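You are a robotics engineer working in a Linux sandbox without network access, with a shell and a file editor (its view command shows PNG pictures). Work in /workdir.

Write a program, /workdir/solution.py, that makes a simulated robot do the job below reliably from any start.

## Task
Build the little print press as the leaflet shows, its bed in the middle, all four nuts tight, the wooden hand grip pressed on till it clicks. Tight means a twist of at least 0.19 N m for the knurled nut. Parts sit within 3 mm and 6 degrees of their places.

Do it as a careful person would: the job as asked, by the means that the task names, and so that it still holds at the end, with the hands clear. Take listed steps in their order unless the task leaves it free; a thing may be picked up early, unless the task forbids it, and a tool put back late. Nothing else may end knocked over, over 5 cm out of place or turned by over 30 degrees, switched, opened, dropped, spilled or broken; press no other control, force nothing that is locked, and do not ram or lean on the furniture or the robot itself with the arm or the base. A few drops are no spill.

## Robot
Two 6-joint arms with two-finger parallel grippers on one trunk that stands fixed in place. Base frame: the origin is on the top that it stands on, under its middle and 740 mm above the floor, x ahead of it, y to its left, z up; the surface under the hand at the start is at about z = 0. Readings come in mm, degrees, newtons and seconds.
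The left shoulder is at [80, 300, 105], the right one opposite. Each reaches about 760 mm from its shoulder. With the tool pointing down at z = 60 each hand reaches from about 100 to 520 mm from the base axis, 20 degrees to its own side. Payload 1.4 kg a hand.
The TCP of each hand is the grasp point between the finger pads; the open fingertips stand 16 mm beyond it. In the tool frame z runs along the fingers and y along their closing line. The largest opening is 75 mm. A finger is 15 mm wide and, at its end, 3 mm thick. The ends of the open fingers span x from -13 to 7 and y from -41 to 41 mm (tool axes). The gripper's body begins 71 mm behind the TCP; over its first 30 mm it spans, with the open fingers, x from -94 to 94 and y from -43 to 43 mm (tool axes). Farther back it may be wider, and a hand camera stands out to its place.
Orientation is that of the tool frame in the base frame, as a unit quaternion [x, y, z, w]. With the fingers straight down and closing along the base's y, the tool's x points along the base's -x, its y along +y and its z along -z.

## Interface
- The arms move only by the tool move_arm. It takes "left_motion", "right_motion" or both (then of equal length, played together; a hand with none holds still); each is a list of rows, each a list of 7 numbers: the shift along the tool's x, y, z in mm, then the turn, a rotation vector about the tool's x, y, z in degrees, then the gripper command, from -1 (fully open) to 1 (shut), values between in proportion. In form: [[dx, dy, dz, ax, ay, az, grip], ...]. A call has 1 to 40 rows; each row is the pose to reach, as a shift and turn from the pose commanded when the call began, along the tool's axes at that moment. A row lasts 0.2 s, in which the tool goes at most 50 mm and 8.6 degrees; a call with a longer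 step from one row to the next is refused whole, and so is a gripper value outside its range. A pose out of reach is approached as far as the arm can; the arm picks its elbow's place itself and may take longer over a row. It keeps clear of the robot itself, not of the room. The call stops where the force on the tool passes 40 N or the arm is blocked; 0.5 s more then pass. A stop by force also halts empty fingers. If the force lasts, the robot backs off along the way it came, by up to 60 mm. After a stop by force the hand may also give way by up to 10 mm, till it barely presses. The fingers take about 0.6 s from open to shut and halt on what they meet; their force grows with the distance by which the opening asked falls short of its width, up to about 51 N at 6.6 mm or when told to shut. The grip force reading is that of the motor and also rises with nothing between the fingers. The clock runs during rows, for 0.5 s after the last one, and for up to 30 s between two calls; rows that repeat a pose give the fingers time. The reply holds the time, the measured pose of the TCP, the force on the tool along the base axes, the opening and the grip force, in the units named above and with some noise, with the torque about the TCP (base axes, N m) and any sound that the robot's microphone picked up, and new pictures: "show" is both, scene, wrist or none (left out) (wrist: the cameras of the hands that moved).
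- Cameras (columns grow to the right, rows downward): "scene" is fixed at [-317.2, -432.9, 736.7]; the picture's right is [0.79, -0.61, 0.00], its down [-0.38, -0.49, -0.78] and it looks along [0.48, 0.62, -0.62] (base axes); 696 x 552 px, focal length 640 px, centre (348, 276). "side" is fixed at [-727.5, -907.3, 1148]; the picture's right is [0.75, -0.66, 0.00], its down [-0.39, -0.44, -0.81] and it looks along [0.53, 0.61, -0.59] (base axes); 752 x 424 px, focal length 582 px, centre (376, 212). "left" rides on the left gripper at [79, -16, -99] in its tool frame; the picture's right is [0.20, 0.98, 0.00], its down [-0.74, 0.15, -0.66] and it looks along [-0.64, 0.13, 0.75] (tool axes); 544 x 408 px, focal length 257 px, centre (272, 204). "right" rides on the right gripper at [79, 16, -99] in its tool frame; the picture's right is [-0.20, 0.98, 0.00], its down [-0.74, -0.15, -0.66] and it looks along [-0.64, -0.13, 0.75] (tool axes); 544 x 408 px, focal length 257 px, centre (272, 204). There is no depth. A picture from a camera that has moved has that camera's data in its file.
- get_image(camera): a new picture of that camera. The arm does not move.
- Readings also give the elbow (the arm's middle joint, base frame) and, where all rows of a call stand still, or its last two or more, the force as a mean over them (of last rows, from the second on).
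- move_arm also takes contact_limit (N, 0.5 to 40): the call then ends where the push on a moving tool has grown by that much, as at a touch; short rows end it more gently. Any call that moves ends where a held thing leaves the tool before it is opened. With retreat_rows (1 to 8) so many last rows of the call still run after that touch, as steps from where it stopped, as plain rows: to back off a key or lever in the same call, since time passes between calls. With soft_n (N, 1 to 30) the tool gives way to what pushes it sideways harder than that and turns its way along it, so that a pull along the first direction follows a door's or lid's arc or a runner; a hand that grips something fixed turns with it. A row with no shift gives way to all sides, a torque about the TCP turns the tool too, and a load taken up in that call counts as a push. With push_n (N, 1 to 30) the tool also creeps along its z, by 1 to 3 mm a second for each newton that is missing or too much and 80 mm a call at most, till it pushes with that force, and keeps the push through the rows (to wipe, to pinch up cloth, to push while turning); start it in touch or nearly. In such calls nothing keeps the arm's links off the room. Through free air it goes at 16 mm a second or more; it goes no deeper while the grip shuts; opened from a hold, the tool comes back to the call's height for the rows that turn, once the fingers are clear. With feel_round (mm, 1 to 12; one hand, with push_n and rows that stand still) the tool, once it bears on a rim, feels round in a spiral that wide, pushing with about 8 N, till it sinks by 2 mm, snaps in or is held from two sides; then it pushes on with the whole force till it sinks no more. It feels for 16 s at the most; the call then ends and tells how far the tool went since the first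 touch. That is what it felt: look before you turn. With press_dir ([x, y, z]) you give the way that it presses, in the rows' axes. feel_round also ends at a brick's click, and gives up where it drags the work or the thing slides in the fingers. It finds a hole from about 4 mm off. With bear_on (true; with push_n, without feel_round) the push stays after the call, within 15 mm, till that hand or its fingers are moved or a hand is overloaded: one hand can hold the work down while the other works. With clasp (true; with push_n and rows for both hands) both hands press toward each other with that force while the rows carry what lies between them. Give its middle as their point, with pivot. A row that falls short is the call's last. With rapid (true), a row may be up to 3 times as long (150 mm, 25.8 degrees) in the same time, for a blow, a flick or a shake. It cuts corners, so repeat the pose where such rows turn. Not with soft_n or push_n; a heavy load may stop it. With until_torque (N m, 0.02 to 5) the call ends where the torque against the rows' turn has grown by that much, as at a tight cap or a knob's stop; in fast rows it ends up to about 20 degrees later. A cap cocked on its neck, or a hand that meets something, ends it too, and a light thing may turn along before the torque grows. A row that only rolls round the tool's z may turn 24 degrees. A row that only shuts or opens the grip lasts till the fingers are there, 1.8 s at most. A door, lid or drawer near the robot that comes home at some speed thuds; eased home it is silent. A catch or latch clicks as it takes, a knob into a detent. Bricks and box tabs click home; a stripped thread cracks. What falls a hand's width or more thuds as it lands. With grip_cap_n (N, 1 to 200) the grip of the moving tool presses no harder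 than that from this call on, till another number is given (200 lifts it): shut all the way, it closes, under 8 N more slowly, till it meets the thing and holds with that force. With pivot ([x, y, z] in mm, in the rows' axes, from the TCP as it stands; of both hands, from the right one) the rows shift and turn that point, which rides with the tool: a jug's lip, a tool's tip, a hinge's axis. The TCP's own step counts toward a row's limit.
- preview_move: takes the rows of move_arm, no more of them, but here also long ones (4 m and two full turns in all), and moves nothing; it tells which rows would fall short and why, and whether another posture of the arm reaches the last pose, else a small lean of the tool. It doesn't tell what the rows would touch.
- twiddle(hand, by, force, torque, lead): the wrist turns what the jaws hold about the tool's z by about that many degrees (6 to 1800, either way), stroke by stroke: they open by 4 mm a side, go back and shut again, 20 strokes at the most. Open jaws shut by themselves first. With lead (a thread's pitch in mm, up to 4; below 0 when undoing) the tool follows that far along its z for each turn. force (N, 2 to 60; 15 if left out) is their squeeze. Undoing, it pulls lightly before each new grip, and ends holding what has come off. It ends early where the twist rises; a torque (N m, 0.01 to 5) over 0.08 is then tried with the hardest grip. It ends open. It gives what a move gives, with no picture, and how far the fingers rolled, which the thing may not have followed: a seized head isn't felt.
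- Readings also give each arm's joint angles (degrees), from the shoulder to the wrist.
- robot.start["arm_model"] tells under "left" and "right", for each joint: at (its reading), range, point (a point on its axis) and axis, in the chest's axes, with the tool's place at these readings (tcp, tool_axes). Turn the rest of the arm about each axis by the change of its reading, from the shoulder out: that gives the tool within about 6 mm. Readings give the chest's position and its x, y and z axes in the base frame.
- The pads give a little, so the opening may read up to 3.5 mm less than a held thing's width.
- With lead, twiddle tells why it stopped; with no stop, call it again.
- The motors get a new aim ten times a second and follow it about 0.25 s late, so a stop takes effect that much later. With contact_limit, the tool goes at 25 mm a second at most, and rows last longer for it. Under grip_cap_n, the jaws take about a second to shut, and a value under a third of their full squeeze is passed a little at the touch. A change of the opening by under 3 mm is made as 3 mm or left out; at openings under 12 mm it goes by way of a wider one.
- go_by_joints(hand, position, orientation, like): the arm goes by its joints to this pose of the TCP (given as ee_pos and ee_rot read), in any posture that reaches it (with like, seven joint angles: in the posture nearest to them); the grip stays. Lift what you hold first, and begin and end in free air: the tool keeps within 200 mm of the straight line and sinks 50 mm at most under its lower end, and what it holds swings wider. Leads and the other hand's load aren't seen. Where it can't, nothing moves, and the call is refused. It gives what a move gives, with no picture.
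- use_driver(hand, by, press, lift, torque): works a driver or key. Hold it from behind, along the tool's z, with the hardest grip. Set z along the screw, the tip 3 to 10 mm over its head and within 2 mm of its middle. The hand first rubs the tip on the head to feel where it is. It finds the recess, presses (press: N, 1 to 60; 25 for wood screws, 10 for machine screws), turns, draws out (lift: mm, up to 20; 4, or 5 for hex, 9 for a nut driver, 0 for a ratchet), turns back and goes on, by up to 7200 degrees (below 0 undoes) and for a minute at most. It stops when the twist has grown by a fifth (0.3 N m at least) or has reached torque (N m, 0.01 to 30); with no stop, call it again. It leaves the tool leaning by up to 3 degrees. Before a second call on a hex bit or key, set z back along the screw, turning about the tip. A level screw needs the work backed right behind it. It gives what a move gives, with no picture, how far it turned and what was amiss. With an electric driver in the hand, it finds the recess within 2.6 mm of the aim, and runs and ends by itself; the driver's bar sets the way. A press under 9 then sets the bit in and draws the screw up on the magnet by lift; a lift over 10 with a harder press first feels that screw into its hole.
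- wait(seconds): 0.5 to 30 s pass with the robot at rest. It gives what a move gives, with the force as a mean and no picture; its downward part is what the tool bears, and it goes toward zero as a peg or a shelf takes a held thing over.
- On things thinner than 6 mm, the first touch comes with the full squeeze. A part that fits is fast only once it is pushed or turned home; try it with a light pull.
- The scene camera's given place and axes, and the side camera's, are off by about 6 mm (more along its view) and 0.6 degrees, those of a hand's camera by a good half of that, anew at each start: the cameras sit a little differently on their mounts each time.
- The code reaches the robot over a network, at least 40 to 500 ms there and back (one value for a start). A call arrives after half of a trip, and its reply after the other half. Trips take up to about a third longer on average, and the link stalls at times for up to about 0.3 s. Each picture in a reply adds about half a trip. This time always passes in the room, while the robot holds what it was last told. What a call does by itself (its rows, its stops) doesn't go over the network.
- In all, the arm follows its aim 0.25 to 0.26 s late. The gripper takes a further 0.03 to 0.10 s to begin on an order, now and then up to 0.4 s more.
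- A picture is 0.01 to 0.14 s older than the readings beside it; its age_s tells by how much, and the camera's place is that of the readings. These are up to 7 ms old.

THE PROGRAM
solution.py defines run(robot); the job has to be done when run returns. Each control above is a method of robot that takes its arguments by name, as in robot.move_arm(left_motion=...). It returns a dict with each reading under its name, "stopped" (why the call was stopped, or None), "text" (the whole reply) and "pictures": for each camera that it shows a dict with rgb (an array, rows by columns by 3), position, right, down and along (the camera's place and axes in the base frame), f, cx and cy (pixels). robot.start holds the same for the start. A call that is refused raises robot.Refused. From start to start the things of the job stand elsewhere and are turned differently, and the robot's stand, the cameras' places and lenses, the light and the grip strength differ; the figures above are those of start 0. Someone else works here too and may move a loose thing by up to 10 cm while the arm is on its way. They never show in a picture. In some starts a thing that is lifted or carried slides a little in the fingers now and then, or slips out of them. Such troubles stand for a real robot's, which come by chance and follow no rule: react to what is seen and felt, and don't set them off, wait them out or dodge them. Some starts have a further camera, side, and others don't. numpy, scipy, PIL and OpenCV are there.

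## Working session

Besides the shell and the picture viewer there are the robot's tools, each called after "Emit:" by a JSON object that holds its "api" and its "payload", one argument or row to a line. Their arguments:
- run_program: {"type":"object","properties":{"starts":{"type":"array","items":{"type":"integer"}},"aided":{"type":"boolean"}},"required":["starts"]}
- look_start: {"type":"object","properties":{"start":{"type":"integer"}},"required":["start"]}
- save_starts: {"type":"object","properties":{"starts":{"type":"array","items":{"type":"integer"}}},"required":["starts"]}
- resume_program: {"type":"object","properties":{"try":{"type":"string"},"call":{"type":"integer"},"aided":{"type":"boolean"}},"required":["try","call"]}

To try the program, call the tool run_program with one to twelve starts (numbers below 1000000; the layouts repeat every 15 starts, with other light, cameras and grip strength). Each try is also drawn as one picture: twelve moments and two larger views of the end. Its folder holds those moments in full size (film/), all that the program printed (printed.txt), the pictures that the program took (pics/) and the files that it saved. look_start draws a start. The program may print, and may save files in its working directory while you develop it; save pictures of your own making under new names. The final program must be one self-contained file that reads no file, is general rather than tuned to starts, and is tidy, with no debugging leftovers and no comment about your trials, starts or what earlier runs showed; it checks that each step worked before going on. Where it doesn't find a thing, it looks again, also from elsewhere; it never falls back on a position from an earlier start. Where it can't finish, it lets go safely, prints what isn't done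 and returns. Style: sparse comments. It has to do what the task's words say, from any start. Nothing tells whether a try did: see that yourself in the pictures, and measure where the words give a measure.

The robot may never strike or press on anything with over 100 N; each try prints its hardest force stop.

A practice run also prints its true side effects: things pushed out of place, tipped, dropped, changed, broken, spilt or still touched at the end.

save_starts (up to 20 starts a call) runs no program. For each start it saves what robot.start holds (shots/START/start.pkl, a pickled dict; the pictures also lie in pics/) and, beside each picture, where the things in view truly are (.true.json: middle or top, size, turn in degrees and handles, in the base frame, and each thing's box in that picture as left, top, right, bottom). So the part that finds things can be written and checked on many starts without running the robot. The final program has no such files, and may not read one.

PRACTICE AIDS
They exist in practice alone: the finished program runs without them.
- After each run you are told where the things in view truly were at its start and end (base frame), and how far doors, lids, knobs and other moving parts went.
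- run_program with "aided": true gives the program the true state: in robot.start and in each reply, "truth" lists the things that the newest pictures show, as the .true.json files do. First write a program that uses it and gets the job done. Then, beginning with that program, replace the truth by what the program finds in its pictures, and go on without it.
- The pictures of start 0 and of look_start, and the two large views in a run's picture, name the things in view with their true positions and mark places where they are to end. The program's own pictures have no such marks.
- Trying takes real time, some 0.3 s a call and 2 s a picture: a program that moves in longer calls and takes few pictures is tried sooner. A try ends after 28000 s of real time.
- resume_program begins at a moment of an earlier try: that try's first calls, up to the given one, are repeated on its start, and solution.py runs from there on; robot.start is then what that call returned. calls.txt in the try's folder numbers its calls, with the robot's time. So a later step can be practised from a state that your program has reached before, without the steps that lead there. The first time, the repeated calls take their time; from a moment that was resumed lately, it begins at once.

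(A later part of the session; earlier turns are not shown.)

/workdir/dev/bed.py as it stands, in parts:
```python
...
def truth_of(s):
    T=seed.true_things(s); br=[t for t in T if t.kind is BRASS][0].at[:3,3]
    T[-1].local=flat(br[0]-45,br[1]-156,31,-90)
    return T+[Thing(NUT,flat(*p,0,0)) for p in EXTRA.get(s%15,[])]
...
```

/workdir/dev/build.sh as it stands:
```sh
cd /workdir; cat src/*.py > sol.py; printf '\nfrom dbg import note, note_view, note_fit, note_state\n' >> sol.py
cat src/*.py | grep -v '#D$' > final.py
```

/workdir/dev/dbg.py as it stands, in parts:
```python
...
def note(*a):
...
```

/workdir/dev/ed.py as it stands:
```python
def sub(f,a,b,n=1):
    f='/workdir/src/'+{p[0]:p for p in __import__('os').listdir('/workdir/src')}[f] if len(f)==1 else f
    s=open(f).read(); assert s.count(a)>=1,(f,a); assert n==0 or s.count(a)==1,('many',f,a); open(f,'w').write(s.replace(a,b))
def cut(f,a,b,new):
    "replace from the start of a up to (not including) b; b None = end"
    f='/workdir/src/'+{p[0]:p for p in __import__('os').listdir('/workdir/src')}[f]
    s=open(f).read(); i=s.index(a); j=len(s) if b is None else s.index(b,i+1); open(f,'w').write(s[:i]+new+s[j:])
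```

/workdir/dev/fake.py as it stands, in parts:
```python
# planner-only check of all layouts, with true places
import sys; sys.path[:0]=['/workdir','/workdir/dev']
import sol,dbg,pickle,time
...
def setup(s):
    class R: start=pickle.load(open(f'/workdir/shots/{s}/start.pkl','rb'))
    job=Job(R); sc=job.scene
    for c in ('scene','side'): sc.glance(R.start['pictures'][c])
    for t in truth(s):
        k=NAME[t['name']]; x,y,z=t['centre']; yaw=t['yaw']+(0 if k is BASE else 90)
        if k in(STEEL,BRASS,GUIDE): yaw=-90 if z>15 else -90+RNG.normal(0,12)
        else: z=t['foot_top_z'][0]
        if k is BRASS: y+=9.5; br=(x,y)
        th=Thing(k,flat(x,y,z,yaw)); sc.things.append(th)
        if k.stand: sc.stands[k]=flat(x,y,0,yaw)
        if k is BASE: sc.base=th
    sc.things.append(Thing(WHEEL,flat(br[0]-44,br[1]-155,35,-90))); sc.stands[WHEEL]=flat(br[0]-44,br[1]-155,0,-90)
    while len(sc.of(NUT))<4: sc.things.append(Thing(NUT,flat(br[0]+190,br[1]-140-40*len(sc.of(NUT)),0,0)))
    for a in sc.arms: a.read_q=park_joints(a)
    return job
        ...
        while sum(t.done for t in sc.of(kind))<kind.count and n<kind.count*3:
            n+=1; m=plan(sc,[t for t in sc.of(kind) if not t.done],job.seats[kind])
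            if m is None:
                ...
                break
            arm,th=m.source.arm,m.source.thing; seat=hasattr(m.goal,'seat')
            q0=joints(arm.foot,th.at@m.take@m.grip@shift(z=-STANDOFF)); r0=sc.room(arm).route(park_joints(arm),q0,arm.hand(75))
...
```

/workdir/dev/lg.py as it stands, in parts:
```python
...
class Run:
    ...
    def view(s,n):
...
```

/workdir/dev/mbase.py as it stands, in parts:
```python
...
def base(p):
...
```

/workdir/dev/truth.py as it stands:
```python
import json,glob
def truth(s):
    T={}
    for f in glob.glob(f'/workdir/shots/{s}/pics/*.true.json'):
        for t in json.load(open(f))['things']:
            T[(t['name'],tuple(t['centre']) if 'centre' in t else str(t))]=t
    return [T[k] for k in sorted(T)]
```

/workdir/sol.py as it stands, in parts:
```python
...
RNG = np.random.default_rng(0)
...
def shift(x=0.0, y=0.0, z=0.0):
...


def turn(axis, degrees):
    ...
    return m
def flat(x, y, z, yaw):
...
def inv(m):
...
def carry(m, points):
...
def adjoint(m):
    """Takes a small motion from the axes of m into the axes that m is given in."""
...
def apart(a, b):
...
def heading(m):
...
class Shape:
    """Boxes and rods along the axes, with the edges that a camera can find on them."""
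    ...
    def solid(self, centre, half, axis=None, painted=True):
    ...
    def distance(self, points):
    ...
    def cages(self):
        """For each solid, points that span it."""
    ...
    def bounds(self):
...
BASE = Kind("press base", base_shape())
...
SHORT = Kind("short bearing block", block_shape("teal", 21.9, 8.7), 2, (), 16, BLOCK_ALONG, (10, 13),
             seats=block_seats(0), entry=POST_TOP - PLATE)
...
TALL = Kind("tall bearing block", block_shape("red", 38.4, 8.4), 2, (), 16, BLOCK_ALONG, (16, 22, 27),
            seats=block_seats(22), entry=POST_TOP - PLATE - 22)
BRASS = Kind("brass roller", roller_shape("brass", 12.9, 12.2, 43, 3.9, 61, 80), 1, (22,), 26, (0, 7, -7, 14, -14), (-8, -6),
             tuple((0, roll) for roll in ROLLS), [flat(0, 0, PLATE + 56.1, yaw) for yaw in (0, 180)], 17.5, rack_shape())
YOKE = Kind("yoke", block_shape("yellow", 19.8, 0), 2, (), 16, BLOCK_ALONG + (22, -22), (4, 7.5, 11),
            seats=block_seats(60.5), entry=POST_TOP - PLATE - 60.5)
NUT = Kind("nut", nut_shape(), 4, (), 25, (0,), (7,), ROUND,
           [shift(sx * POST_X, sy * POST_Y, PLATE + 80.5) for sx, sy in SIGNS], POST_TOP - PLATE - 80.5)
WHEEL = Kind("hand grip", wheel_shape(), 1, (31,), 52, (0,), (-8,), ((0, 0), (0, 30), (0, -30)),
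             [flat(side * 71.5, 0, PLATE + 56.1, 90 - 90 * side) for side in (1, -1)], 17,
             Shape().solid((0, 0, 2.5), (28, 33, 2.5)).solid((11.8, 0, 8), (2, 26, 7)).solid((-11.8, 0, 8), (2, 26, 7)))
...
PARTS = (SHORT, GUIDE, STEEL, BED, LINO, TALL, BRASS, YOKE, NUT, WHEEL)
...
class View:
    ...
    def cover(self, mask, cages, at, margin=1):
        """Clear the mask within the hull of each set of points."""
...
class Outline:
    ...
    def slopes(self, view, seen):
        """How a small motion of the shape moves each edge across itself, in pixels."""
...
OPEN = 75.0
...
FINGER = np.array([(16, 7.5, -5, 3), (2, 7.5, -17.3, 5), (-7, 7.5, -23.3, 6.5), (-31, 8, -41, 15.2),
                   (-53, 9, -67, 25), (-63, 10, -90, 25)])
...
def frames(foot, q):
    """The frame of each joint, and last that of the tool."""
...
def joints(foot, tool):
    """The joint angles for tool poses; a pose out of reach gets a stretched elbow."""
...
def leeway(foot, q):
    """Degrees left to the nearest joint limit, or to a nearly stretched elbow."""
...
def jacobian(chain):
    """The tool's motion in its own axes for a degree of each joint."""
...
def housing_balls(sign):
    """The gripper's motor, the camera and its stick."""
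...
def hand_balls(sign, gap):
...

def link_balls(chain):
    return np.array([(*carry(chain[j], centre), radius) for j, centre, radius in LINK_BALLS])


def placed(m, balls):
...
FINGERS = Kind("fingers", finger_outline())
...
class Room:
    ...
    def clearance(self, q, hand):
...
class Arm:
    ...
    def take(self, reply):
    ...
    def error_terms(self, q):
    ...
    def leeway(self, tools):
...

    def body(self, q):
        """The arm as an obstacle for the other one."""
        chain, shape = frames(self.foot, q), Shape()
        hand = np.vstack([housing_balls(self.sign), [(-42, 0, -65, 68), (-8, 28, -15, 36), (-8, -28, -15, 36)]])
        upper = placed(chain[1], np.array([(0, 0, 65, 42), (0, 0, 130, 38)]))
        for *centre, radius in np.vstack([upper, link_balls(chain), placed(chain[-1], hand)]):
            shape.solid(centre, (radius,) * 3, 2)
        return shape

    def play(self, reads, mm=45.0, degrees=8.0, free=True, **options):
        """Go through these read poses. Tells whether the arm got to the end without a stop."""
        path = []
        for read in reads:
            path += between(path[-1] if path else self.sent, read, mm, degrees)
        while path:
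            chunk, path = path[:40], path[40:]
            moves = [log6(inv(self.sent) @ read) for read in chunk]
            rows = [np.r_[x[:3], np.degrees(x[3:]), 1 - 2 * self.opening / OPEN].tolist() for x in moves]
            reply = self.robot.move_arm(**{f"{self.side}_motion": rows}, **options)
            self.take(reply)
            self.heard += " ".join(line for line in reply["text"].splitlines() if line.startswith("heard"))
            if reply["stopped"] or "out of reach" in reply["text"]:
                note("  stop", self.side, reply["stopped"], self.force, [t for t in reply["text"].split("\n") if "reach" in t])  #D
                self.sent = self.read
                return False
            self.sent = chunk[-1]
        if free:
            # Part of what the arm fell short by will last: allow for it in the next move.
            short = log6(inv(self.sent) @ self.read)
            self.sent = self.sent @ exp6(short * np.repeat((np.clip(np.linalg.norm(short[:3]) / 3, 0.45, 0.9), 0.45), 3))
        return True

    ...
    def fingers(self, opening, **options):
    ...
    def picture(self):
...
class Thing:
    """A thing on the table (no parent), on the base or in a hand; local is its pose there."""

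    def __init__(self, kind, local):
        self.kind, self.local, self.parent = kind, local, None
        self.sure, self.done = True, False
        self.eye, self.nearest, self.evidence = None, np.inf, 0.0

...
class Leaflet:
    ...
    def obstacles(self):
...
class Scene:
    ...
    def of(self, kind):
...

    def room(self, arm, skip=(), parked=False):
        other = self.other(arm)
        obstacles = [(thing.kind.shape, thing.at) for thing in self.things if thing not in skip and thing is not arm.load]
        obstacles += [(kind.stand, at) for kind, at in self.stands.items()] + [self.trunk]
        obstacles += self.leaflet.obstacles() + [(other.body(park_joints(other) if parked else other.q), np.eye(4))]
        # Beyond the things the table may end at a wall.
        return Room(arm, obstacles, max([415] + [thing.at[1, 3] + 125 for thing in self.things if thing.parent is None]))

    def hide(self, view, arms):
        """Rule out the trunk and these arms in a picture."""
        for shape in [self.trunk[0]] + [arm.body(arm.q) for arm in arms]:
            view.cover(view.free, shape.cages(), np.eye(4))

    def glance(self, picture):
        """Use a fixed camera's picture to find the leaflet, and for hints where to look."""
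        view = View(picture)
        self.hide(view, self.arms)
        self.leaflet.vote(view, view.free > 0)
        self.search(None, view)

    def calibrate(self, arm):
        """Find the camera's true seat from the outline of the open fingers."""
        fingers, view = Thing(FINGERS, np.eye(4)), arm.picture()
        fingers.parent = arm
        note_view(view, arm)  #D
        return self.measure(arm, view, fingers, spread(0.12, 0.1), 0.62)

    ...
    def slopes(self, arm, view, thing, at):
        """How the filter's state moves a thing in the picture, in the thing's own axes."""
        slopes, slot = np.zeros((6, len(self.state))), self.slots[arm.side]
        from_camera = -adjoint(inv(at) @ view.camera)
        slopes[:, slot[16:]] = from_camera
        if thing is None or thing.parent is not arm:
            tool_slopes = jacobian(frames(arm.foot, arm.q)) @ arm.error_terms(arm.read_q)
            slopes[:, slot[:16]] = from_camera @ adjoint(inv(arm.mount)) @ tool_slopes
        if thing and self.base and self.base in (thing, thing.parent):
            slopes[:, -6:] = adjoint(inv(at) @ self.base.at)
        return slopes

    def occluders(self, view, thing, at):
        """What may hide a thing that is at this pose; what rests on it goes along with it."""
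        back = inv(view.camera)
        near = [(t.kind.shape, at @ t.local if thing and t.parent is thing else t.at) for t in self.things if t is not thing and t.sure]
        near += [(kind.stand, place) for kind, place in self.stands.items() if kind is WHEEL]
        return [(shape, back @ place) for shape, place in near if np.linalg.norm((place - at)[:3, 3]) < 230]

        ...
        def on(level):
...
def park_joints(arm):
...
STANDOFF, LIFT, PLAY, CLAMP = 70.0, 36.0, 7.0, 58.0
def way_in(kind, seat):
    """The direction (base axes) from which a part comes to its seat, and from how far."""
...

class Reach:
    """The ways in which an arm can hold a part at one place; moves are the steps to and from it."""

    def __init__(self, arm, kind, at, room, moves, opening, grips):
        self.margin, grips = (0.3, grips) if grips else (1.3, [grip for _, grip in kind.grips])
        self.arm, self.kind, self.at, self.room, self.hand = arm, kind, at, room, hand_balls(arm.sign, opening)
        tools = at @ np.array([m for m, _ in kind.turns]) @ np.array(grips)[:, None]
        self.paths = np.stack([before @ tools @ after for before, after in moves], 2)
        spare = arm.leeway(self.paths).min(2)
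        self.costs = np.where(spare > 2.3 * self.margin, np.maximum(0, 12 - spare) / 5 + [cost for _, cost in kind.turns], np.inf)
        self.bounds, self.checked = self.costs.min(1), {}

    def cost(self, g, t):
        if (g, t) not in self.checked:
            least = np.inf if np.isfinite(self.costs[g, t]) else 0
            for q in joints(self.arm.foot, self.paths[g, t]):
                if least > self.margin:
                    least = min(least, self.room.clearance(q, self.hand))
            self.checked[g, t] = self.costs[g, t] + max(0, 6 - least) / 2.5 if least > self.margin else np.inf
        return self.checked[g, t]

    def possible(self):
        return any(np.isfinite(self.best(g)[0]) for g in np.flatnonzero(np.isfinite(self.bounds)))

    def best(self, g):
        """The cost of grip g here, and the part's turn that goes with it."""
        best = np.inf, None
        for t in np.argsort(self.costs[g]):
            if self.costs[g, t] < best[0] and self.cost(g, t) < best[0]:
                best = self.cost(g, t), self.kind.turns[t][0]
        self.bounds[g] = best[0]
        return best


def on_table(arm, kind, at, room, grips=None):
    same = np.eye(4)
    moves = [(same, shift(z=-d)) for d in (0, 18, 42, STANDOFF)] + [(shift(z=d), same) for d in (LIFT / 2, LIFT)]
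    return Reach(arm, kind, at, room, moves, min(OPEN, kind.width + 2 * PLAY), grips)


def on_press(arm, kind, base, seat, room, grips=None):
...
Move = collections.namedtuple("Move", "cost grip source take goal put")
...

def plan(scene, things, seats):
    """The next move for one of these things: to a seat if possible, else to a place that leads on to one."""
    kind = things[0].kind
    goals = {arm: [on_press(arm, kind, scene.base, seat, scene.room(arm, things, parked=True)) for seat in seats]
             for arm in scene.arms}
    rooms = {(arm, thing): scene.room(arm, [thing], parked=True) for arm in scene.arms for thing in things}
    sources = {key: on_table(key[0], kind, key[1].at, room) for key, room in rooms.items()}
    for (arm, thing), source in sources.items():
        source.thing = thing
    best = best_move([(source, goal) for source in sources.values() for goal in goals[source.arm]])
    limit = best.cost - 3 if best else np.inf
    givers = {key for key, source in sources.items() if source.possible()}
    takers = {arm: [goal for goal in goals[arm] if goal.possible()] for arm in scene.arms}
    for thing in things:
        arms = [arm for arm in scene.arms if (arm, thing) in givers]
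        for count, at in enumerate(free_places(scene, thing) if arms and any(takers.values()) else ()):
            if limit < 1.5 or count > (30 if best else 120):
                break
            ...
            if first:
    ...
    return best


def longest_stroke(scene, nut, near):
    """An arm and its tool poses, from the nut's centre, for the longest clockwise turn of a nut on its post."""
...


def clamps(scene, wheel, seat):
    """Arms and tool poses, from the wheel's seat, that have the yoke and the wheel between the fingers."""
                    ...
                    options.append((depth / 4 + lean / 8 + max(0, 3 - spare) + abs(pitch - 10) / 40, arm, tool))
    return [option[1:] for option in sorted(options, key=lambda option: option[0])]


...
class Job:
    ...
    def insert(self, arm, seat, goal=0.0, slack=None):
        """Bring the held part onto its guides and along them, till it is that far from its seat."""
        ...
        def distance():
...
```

```bash
cd /workdir; cat > /tmp/e5.py <<'E'
import sys; sys.path.insert(0,'/workdir/dev')
from ed import *
# ---- body shapes
sub('d','''def link_balls(chain):''','''def hand_shape(sign, gap):
    shape = Shape().solid((-41.5, 0, -75.5), (51.5, 50, 12.5))
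    for side, z in itertools.product((1, -1), (-60, -52, -44, -36, -28, -20, -12, -4, 4, 12)):
        front, back, thick = (np.interp(2 - z, -FINGER[:, 0], FINGER[:, i]) for i in (1, 2, 3))
        shape.solid(((front + back) / 2, side * (gap + thick) / 2, z), ((front - back) / 2, thick / 2, 4))
    for *centre, radius in housing_balls(sign):
        shape.solid(centre, (radius,) * 3, 2)
    return shape


def link_balls(chain):''')
cut('e','    def body(self, q):','    def play(self','''    def body(self, q, gap=None):
        """The links and the hand as obstacles for the other arm."""
        chain, links = frames(self.foot, q), Shape()
        upper = placed(chain[1], np.array([(0, 0, 65, 42), (0, 0, 130, 38)]))
        for *centre, radius in np.vstack([upper, link_balls(chain)]):
            links.solid(centre, (radius,) * 3, 2)
        return [(links, np.eye(4)), (hand_shape(self.sign, self.gap if gap is None else gap), chain[-1])]

''')
sub('f','''    def room(self, arm, skip=(), parked=False):
        other = self.other(arm)
''','''    def room(self, arm, skip=(), parked=False, other_q=None):
        other = self.other(arm)
        if other_q is None:
            other_q = park_joints(other) if parked else other.q
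''')
sub('f','''[(other.body(park_joints(other) if parked else other.q), np.eye(4))]''','''other.body(other_q)''')
cut('f','    def hide(self','    def glance','''    def hide(self, view, arms):
        """Rule out the trunk and these arms in a picture, but for a hand that holds something."""
        for shape, at in [self.trunk] + [part for arm in arms for part in arm.body(arm.q)[:1 if arm.load else 2]]:
            view.cover(view.free, shape.cages(), at, 2)

''')
sub('f','''        if thing and self.base and self.base in''','''        giver = self.other(arm)
        if thing and thing.parent is giver:
            tool_slopes = jacobian(frames(giver.foot, giver.q)) @ giver.error_terms(giver.read_q)
            slopes[:, self.slots[giver.side][:16]] = adjoint(inv(thing.local)) @ tool_slopes
        if thing and self.base and self.base in''')
sub('f','''        return [(shape, back @ place) for shape, place in near''','''        near += [arm.body(arm.q)[1] for arm in self.arms if arm.load and apart(arm.at @ arm.mount, view.camera)[0] > 40]
        return [(shape, back @ place) for shape, place in near''')
# ---- planner
cut('g','class Reach:','Move = ','''class Reach:
    """The ways in which an arm can hold a part at one place; moves are the steps to and from it."""

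    def __init__(self, arm, kind, at, room, moves, opening, grips, turns, margin):
        self.arm, self.kind, self.at, self.room, self.opening = arm, kind, at, room, opening
        self.turns, self.margin, self.hand = turns, 0.3 if grips else margin, hand_balls(arm.sign, opening)
        tools = at @ np.array([m for m, _ in turns]) @ np.array(grips or [grip for _, grip in kind.grips])[:, None]
        self.paths = np.stack([before @ tools @ after for before, after in moves], 2)
        spare = arm.leeway(self.paths).min(2)
        self.costs = np.where(spare > 2.3 * self.margin, np.maximum(0, 12 - spare) / 5 + [cost for _, cost in turns], np.inf)
        self.bounds, self.checked = self.costs.min(1), {}

    def cost(self, g, t):
        if (g, t) not in self.checked:
            least = np.inf if np.isfinite(self.costs[g, t]) else 0
            for q in joints(self.arm.foot, self.paths[g, t]):
                if least > self.margin:
                    least = min(least, self.room.clearance(q, self.hand))
            self.checked[g, t] = self.costs[g, t] + max(0, 6 - least) / 2.5 if least > self.margin else np.inf
        return self.checked[g, t]

    def possible(self):
        return any(np.isfinite(self.best(g)[0]) for g in np.flatnonzero(np.isfinite(self.bounds)))

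    def best(self, g):
        """The cost of grip g here, and the part's turn that goes with it."""
        best = np.inf, None
        for t in np.argsort(self.costs[g]):
            if self.costs[g, t] < best[0] and self.cost(g, t) < best[0]:
                best = self.cost(g, t), self.turns[t][0]
        self.bounds[g] = best[0]
        return best


def on_table(arm, kind, at, room, grips=None, pinch=0):
    """In a pinch the hand may lean, so that the part tilts as it is gripped (1), or come less open (2)."""
    same, turns = np.eye(4), kind.turns
    if pinch == 1 and not kind.rolls:
        turns = [(m @ turn(0, lean), cost + abs(lean) / 5) for m, cost in turns for lean in (0, 10, -10, 20, -20)]
    moves = [(same, shift(z=-d)) for d in (0, 18, 42, STANDOFF)] + [(shift(z=d), same) for d in (LIFT / 2, LIFT)]
    opening = min(OPEN, kind.width + 2 * (PLAY, PLAY + 2, PLAY / 2)[pinch])
    reach = Reach(arm, kind, at, room, moves, opening, grips, turns, 0.6 if pinch else 1.3)
    reach.pinch, reach.seat = pinch, None
    return reach


def on_press(arm, kind, base, seat, room, grips=None, pinch=0):
    way, rise = way_in(kind, seat)
    moves = [(shift(*(base.at[:3, :3] @ way * d)), np.eye(4)) for d in np.linspace(0, rise, int(rise / 22) + 2)]
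    reach = Reach(arm, kind, base.at @ seat, room, moves, kind.width + 7, grips, kind.turns, 0.6 if pinch else 1.3)
    reach.seat = seat
    return reach


''')
sub('g','''def plan(scene, things, seats):''','''def plan(scene, things, seats, pinch):''')
sub('g','''scene.room(arm, things, parked=True)) for seat in seats]''','''scene.room(arm, things, parked=True), pinch=pinch) for seat in seats]''')
sub('g','''key[1].at, room) for key''','''key[1].at, room, pinch=pinch) for key''')
sub('g','''def longest_stroke(''','''Handover = collections.namedtuple("Handover", "cost move tool grip")


def plan_handover(scene, thing, pinch):
    """How one hand can take a fallen part and hold it out, so that the other gets it the right way up."""
    kind, family, options = thing.kind, thing.kind.family, []
    tools = np.tile(np.eye(4), (20000, 1, 1))
    tools[:, :3, :3] = Rotation.from_quat(RNG.normal(size=(len(tools), 4))).as_matrix()
    tools[:, :3, 3] = RNG.uniform((140, -170, 70), (420, 170, 210), (len(tools), 3))
    odds = tools[:, 2, 3] / 80 + 2 * (np.linalg.norm(tools[:, :2, 3] - scene.base.at[:2, 3], axis=1) < 140)
    grips = [(cost + odd, m, grip) for cost, grip in family.grips[:60] for m, odd in family.turns]
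    grips = [grips[i] for i in RNG.permutation(len(grips))[:110]]
    for giver in scene.arms:
        taker, source = scene.other(giver), on_table(giver, kind, thing.at, scene.room(giver, [thing], parked=True), pinch=pinch)
        source.thing = thing
        spare = np.minimum(giver.leeway(tools), giver.leeway(tools @ shift(z=-45)))
        poses, spare, own_odds = tools[spare > 8], spare[spare > 8], odds[spare > 8]
        hands = [(hand_shape(giver.sign, kind.width + a), hand_balls(taker.sign, family.width + b)) for a, b in ((0, 2 * PLAY), (12, 0))]
        takes = [(cost + source.best(g)[0], g) for g, (cost, _) in enumerate(kind.grips) if np.isfinite(source.bounds[g])]
        for take_cost, g in [take for take in sorted(takes) if np.isfinite(take[0])][:14]:
            move = Move(take_cost, kind.grips[g][1], source, source.best(g)[1], None, None)
            for cost, m, grip in grips:
                link = inv(move.grip) @ kind.frame @ m @ grip
                steps = [(hands[0], link), (hands[1], link), (hands[0], link @ shift(z=-20)), (hands[1], shift(z=20) @ link)]
                gap = min((shape.distance(carry(at, balls[:, :3])) - balls[:, 3]).min() for (shape, balls), at in steps)
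                if gap > 3:
                    both = np.min([spare] + [taker.leeway(poses @ link @ shift(z=-d)) for d in (0, STANDOFF)], 0)
                    costs = np.where(both > 8, take_cost + cost + own_odds + np.maximum(0, 20 - both) / 5 + max(0, 9 - gap) / 2, np.inf)
                    options += [(costs[i], move, poses[i], link, m) for i in np.argsort(costs)[:4] if np.isfinite(costs[i])]
    for cost, move, tool, link, m in sorted(options, key=lambda option: option[0])[:300]:
        giver = move.source.arm
        taker, q = scene.other(giver), joints(giver.foot, tool)
        room, hand = scene.room(taker, [thing], other_q=q), taker.hand(OPEN)
        load = np.vstack([giver.hand(kind.width), placed(inv(move.grip), kind.hull)])
        if scene.room(giver, [thing], parked=True).clearance(q, load) > 14 \\
                and room.clearance(joints(taker.foot, tool @ link @ shift(z=-STANDOFF)), hand) > 10 \\
                and room.clearance(joints(taker.foot, tool @ link), taker.hand(family.width)) > 2.5:
            return Handover(cost, move, tool, (m, inv(kind.frame @ m) @ move.grip @ link))
    return None


def axle_sides(scene):
    """The seats of the brass roller that leave its long axle where the hand grip can best be put on."""
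    costs, real = [], scene.things
    for brass, wheel in zip(BRASS.seats, WHEEL.seats):
        scene.things = [thing for thing in real if thing.kind.family not in (BRASS, YOKE, NUT, WHEEL)]
        for kind, seat in [(BRASS, brass)] + [(kind, seat) for kind in (YOKE, NUT) for seat in kind.seats]:
            scene.things.append(Thing(kind, seat, scene.base))
        reaches = [on_press(arm, WHEEL, scene.base, wheel, scene.room(arm, parked=True), pinch=1) for arm in scene.arms]
        cost = min(reach.best(g)[0] + WHEEL.grips[g][0] for reach in reaches for g in range(len(WHEEL.grips)))
        scene.things.append(Thing(WHEEL, wheel, scene.base))
        costs.append(min(cost, 50) + min([option[0] for option in clamps(scene, wheel)] + [50]))
    scene.things = real
    note("axle sides", costs)  #D
    return [seat for seat, cost in zip(BRASS.seats, costs) if cost < min(costs) + 2]


def longest_stroke(''')
sub('g','''def clamps(scene, wheel, seat):''','''def clamps(scene, seat):''')
sub('g','''    return [option[1:] for option in sorted(options, key=lambda option: option[0])]''','''    return sorted(options, key=lambda option: option[0])''')
sub('f','''    def __init__(self, kind, local):
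        self.kind, self.local, self.parent = kind, local, None''','''    def __init__(self, kind, local, parent=None):
        self.kind, self.local, self.parent = kind, local, parent''')
sub('f','''        fingers, view = Thing(FINGERS, np.eye(4)), arm.picture()
        fingers.parent = arm
''','''        fingers, view = Thing(FINGERS, np.eye(4), arm), arm.picture()
''')
sub('/workdir/dev/fake.py',"br[0]-44,br[1]-155,35,-90","br[0]-45,br[1]-156,31,-90")
sub('/workdir/dev/fake.py',"n+=1; m=plan(sc,[t for t in sc.of(kind) if not t.done],job.seats[kind])","""n+=1
            if kind is BRASS and n==1: job.seats[BRASS]=axle_sides(sc); out.append('sides%d'%len(job.seats[BRASS]))
            for pinch in range(3):
                m=plan(sc,[t for t in sc.of(kind) if not t.done],job.seats[kind],pinch)
                if m: break
            if pinch: out.append('pinch%d'%pinch)""")
sub('/workdir/dev/fake.py',"hasattr(m.goal,'seat')","m.goal.seat is not None")
sub('/workdir/dev/fake.py',"    while len(sc.of(NUT))<4:","    from bed import EXTRA\n    sc.things+=[Thing(NUT,flat(*p,0,0)) for p in EXTRA.get(s%15,[])]\n    while len(sc.of(NUT))<4:")
E
python /tmp/e5.py && sh dev/build.sh && export OMP_NUM_THREADS=1 && (timeout 560 python dev/fake.py 1 9 12 13 14 0 2 > /tmp/f1.txt 2>&1 & timeout 560 python dev/fake.py 3 4 5 6 7 8 10 11 > /tmp/f2.txt 2>&1; wait); cat /tmp/f1.txt /tmp/f2.txt | sed 's/ | /|/g'
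```

```text
1 34s shorR 2.0/15|shorR 2.0/15|whitR 1.6/15|whitR 2.1/15|steeR 2.0/15|bedR 4.3/40|linoL 4.9/30|tallL 1.6/15|pinch1|tallL>T 4.9/8!r1|tallR 0.1/15|sides2|brasR 0.3/8|yokeR 1.7/15|yokeL>T 0.5/8|yokeR 1.7/15|nutR 0.0/8|nutR 0.0/8|nutR 0.0/8|nutR 1.2/8|handR 3.1/-10
9 30s shorL 2.0/15|pinch1|shorL 5.7/8|whitR 0.1/15|whitR 1.5/15|steeR 0.4/22|bedL 5.8/22|linoR>T 1.3/15|linoL 2.5/15|tallL 0.1/15|tallL 0.6/15|sides2|brasR 0.4/15|yokeL 1.7/15|yokeL 1.8/15|nutR 0.1/15|nutR 0.1/15|nutR 0.6/22|nutR 0.6/22|handR>T 0.3/0|handR 3.6/50
12 29s shorR 2.0/15|shorR 2.6/40|whitR 0.1/15|whitR 2.6/22|steeR 0.4/22|bedL 4.9/-20|linoL 5.0/15|tallL 1.5/8|tallR 3.6/40|sides1|brasR 0.7/22|yokeL 2.8/8|pinch1|yokeR 8.0/50|nutR 0.0/8|nutR 0.1/15|nutR 0.1/15|nutR 1.5/-10|handR 2.1/-10
13 20s shorL 2.5/15|shorL 3.1/15|whitL 0.1/15|whitL 2.4/22|steeL 0.4/22|bedL 4.3/-20|linoL 4.5/0|tallL 1.1/15|tallL 1.5/15|sides1|brasR>T 0.6/15|brasL 0.3/8|yokeL 2.1/15|pinch1|yokeL 5.0/22|nutL 0.9/30|nutL 0.9/30|nutR>T 0.1/15|nutL 0.1/8|nutR>T 0.0/8|nutL 0.1/15|handR 3.8/-10
14 24s shorR 2.0/15|shorR 2.8/15|whitR 1.5/15|whitR 2.1/15|steeR 0.4/22|bedR 4.2/40|linoR 4.0/15|tallR 0.2/15|tallL>T 1.9/8|tallR 0.9/30|sides1|brasR 2.3/8|yokeR 1.7/15|yokeR 2.5/15|nutR 0.0/8|nutR 0.0/8|nutR 0.1/15|nutR 1.6/30|handR>T 0.3/0|handL 3.4/50
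0 30s shorL 3.2/8|shorL>T 0.1/15|shorR 2.7/40|whitL 0.1/15|whitL 2.4/22|steeL 0.5/15|bedL 4.8/-20|linoL 3.8/0|tallL 1.5/8|tallL>T 0.0/8|tallR 1.6/40|sides1|brasL 0.3/8|yokeL 2.7/8|yokeL 6.6/8|nutL 0.0/8|nutL 0.0/8|nutR 0.9/30|nutR 1.7/40|handR 3.8/-10
2 18s shorR 2.0/15|shorR 2.6/40|whitR 1.5/15|whitR 3.2/22|steeR 0.4/22|bedL 4.5/-20|linoR 2.8/22|tallL 0.4/15|tallL 1.2/30|sides2|brasR 0.7/22|yokeL 1.7/15|yokeL 2.3/30|nutR 0.1/15|nutR 0.1/15|nutR 0.4/22|nutR 0.9/30|handR 3.4/-10
3 13s shorL 2.0/15|shorL 2.6/40|whitR 0.1/15|whitR 2.7/22|steeR 0.7/22|bedL 4.9/-20|linoL 2.5/15|tallL 0.1/15|tallL 0.9/30|sides1|brasR 1.1/22|yokeL 1.8/15|yokeL 4.0/15|nutL 0.0/8|nutL 0.1/15|nutR 0.1/15|nutR 0.4/22|handR 2.3/-10
4 19s shorL 1.9/8|shorR 3.4/30|whitR 1.8/22|whitL 4.0/8|steeL 0.4/22|bedL 4.2/40|linoL 2.4/8|tallL 0.1/15|tallL 0.1/15|sides2|brasR 1.2/30|yokeL 1.7/15|yokeL 1.7/15|nutL 0.0/8|nutR 0.4/22|nutL 0.9/-10|nutR 1.5/30|handR>T 0.0/8|handR 3.4/50
5 16s shorL 2.0/15|shorL 2.6/8|whitR 1.8/22|whitL 2.4/22|steeL 0.4/22|bedL 4.2/40|linoL 2.4/8|tallL 0.3/8|tallL 2.2/8|sides2|brasL 0.6/15|yokeL 1.7/15|yokeL 1.7/15|nutR 0.1/15|nutR 0.4/22|nutR 0.9/30|nutR 4.2/30|handR>T 0.0/8|handR 3.4/50
6 26s shorL 2.0/15|shorL 2.0/15|whitR 0.1/15|whitR 2.1/15|steeR 0.4/22|bedL 5.9/22|linoL 2.8/22|tallL 0.1/15|tallL>T 3.3/-20|tallL 0.1/15|sides2|brasR 0.4/15|yokeL 1.7/15|yokeL 1.7/8!r1|nutR 0.0/8|nutR 0.0/8|nutR 0.1/15|nutR 0.1/15|handR>T 0.3/0|handR 3.4/50
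7 21s shorR 2.0/15|shorR 2.0/15|whitR 1.8/22|whitR 2.4/22|steeR 0.7/15|bedL 3.5/-20|linoR 2.5/15|tallR 0.1/15|tallL 0.8/22|sides2|brasR 0.3/8|yokeL 1.9/22|yokeL 5.1/-20|nutR 0.0/8|nutR 0.0/8|nutR 0.0/8|nutR 0.4/22|handR 5.6/-10
8 19s shorR 2.0/15|shorL 2.0/15|whitR 0.1/15|whitR 1.8/22|steeR 0.4/22|bedL 3.9/-20|linoR 3.0/15|tallL 0.2/15|tallL 1.8/22|sides2|brasR 0.4/15|yokeL 1.7/15|yokeL 3.7/-10|nutR 0.0/8|nutR 0.1/15|nutR 0.1/15|nutR 2.4/-10|handR 6.2/-20
10 19s shorR 1.9/8|shorR 1.9/8|whitR 0.7/15|whitR 2.1/15|steeR 0.8/22|bedR 5.2/30|linoR 2.4/8|tallR 0.0/8|tallL>T 0.3/0|tallR 0.1/15|sides2|brasR 0.9/15|yokeR 1.7/15|yokeR 1.8/15|nutR 0.0/8|nutR 0.0/8|nutR 0.0/8|nutR 0.6/22|handR>T 0.1/15|handR 2.0/-10
11 27s shorL 2.0/15|shorR 2.6/40|whitR 1.5/15|whitL 3.5/15|steeL 0.4/22|bedL 4.2/40|linoL 2.5/15|tallL 0.1/15|tallL 0.3/15|sides2|brasL 0.4/15|yokeL 1.7/15|yokeL 1.7/15|nutL 0.1/8|nutR 0.1/15|nutR 0.1/15|nutL 0.4/15|handR>T 0.8/8|handR 3.4/50
```

```bash
cd /workdir; cat > /tmp/t.py <<'E'
import sys; sys.path[:0]=['/workdir/dev']
from fake import *
for s,kind in((12,YOKE),(13,YOKE),(9,SHORT),(1,TALL),(6,YOKE),(6,TALL),(0,YOKE)):
    job=setup(s); sc=job.scene
    sc.things=[t for t in sc.things if t.kind is BASE or PARTS.index(t.kind)>=PARTS.index(kind)]
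    lf=sc.leaflet.obstacles()[0][1]
    for t in sc.of(kind):
        print(s,kind.name[:5],t.at[:2,3],round(heading(t.at)),[[sum(np.isfinite(r.best(g)[0]) for g in range(len(kind.grips))) for r in [on_table(a,kind,t.at,sc.room(a,[t],parked=True),pinch=p) for p in range(3)]] for a in sc.arms], 'leaf',lf[:2,3],round(heading(lf)),'base',sc.base.at[:2,3])
E
OMP_NUM_THREADS=1 python /tmp/t.py | sed 's/np.int64//g'
```

```text
12 yoke [151. 314.] -98 [[(28), (71), (30)], [(0), (7), (0)]] leaf [500.  15.] 0 base [238.  -9.]
12 yoke [373. 449.] -166 [[(140), (147), (143)], [(0), (0), (0)]] leaf [500.  15.] 0 base [238.  -9.]
13 yoke [291. 526.] -119 [[(134), (138), (134)], [(0), (0), (0)]] leaf [490. 195.] 0 base [339. 238.]
13 yoke [536. 490.] -46 [[(21), (81), (26)], [(0), (0), (0)]] leaf [490. 195.] 0 base [339. 238.]
9 short [ 60. 125.] 77 [[(0), (27), (0)], [(0), (22), (0)]] leaf [510. -15.] 0 base [305.  26.]
9 short [467. 450.] -15 [[(60), (74), (60)], [(0), (0), (0)]] leaf [510. -15.] 0 base [305.  26.]
1 tall  [-32. 271.] -55 [[(0), (52), (0)], [(0), (0), (0)]] leaf [460.  15.] 0 base [199. -79.]
1 tall  [390. 223.] 60 [[(165), (165), (165)], [(21), (24), (23)]] leaf [460.  15.] 0 base [199. -79.]
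6 yoke [ 79. 445.] -29 [[(182), (190), (185)], [(0), (0), (0)]] leaf [520.  45.] 0 base [201.  27.]
6 yoke [381. 139.] -30 [[(140), (140), (140)], [(0), (70), (0)]] leaf [520.  45.] 0 base [201.  27.]
6 tall  [154. 366.] -128 [[(8), (90), (13)], [(0), (0), (0)]] leaf [520.  45.] 0 base [201.  27.]
6 tall  [249. 224.] 27 [[(164), (165), (164)], [(26), (72), (27)]] leaf [520.  45.] 0 base [201.  27.]
0 yoke [255. 443.] 71 [[(161), (187), (171)], [(0), (0), (0)]] leaf [540. 195.] 0 base [228. 177.]
0 yoke [313. 669.] -69 [[(145), (173), (158)], [(0), (0), (0)]] leaf [540. 195.] 0 base [228. 177.]
```

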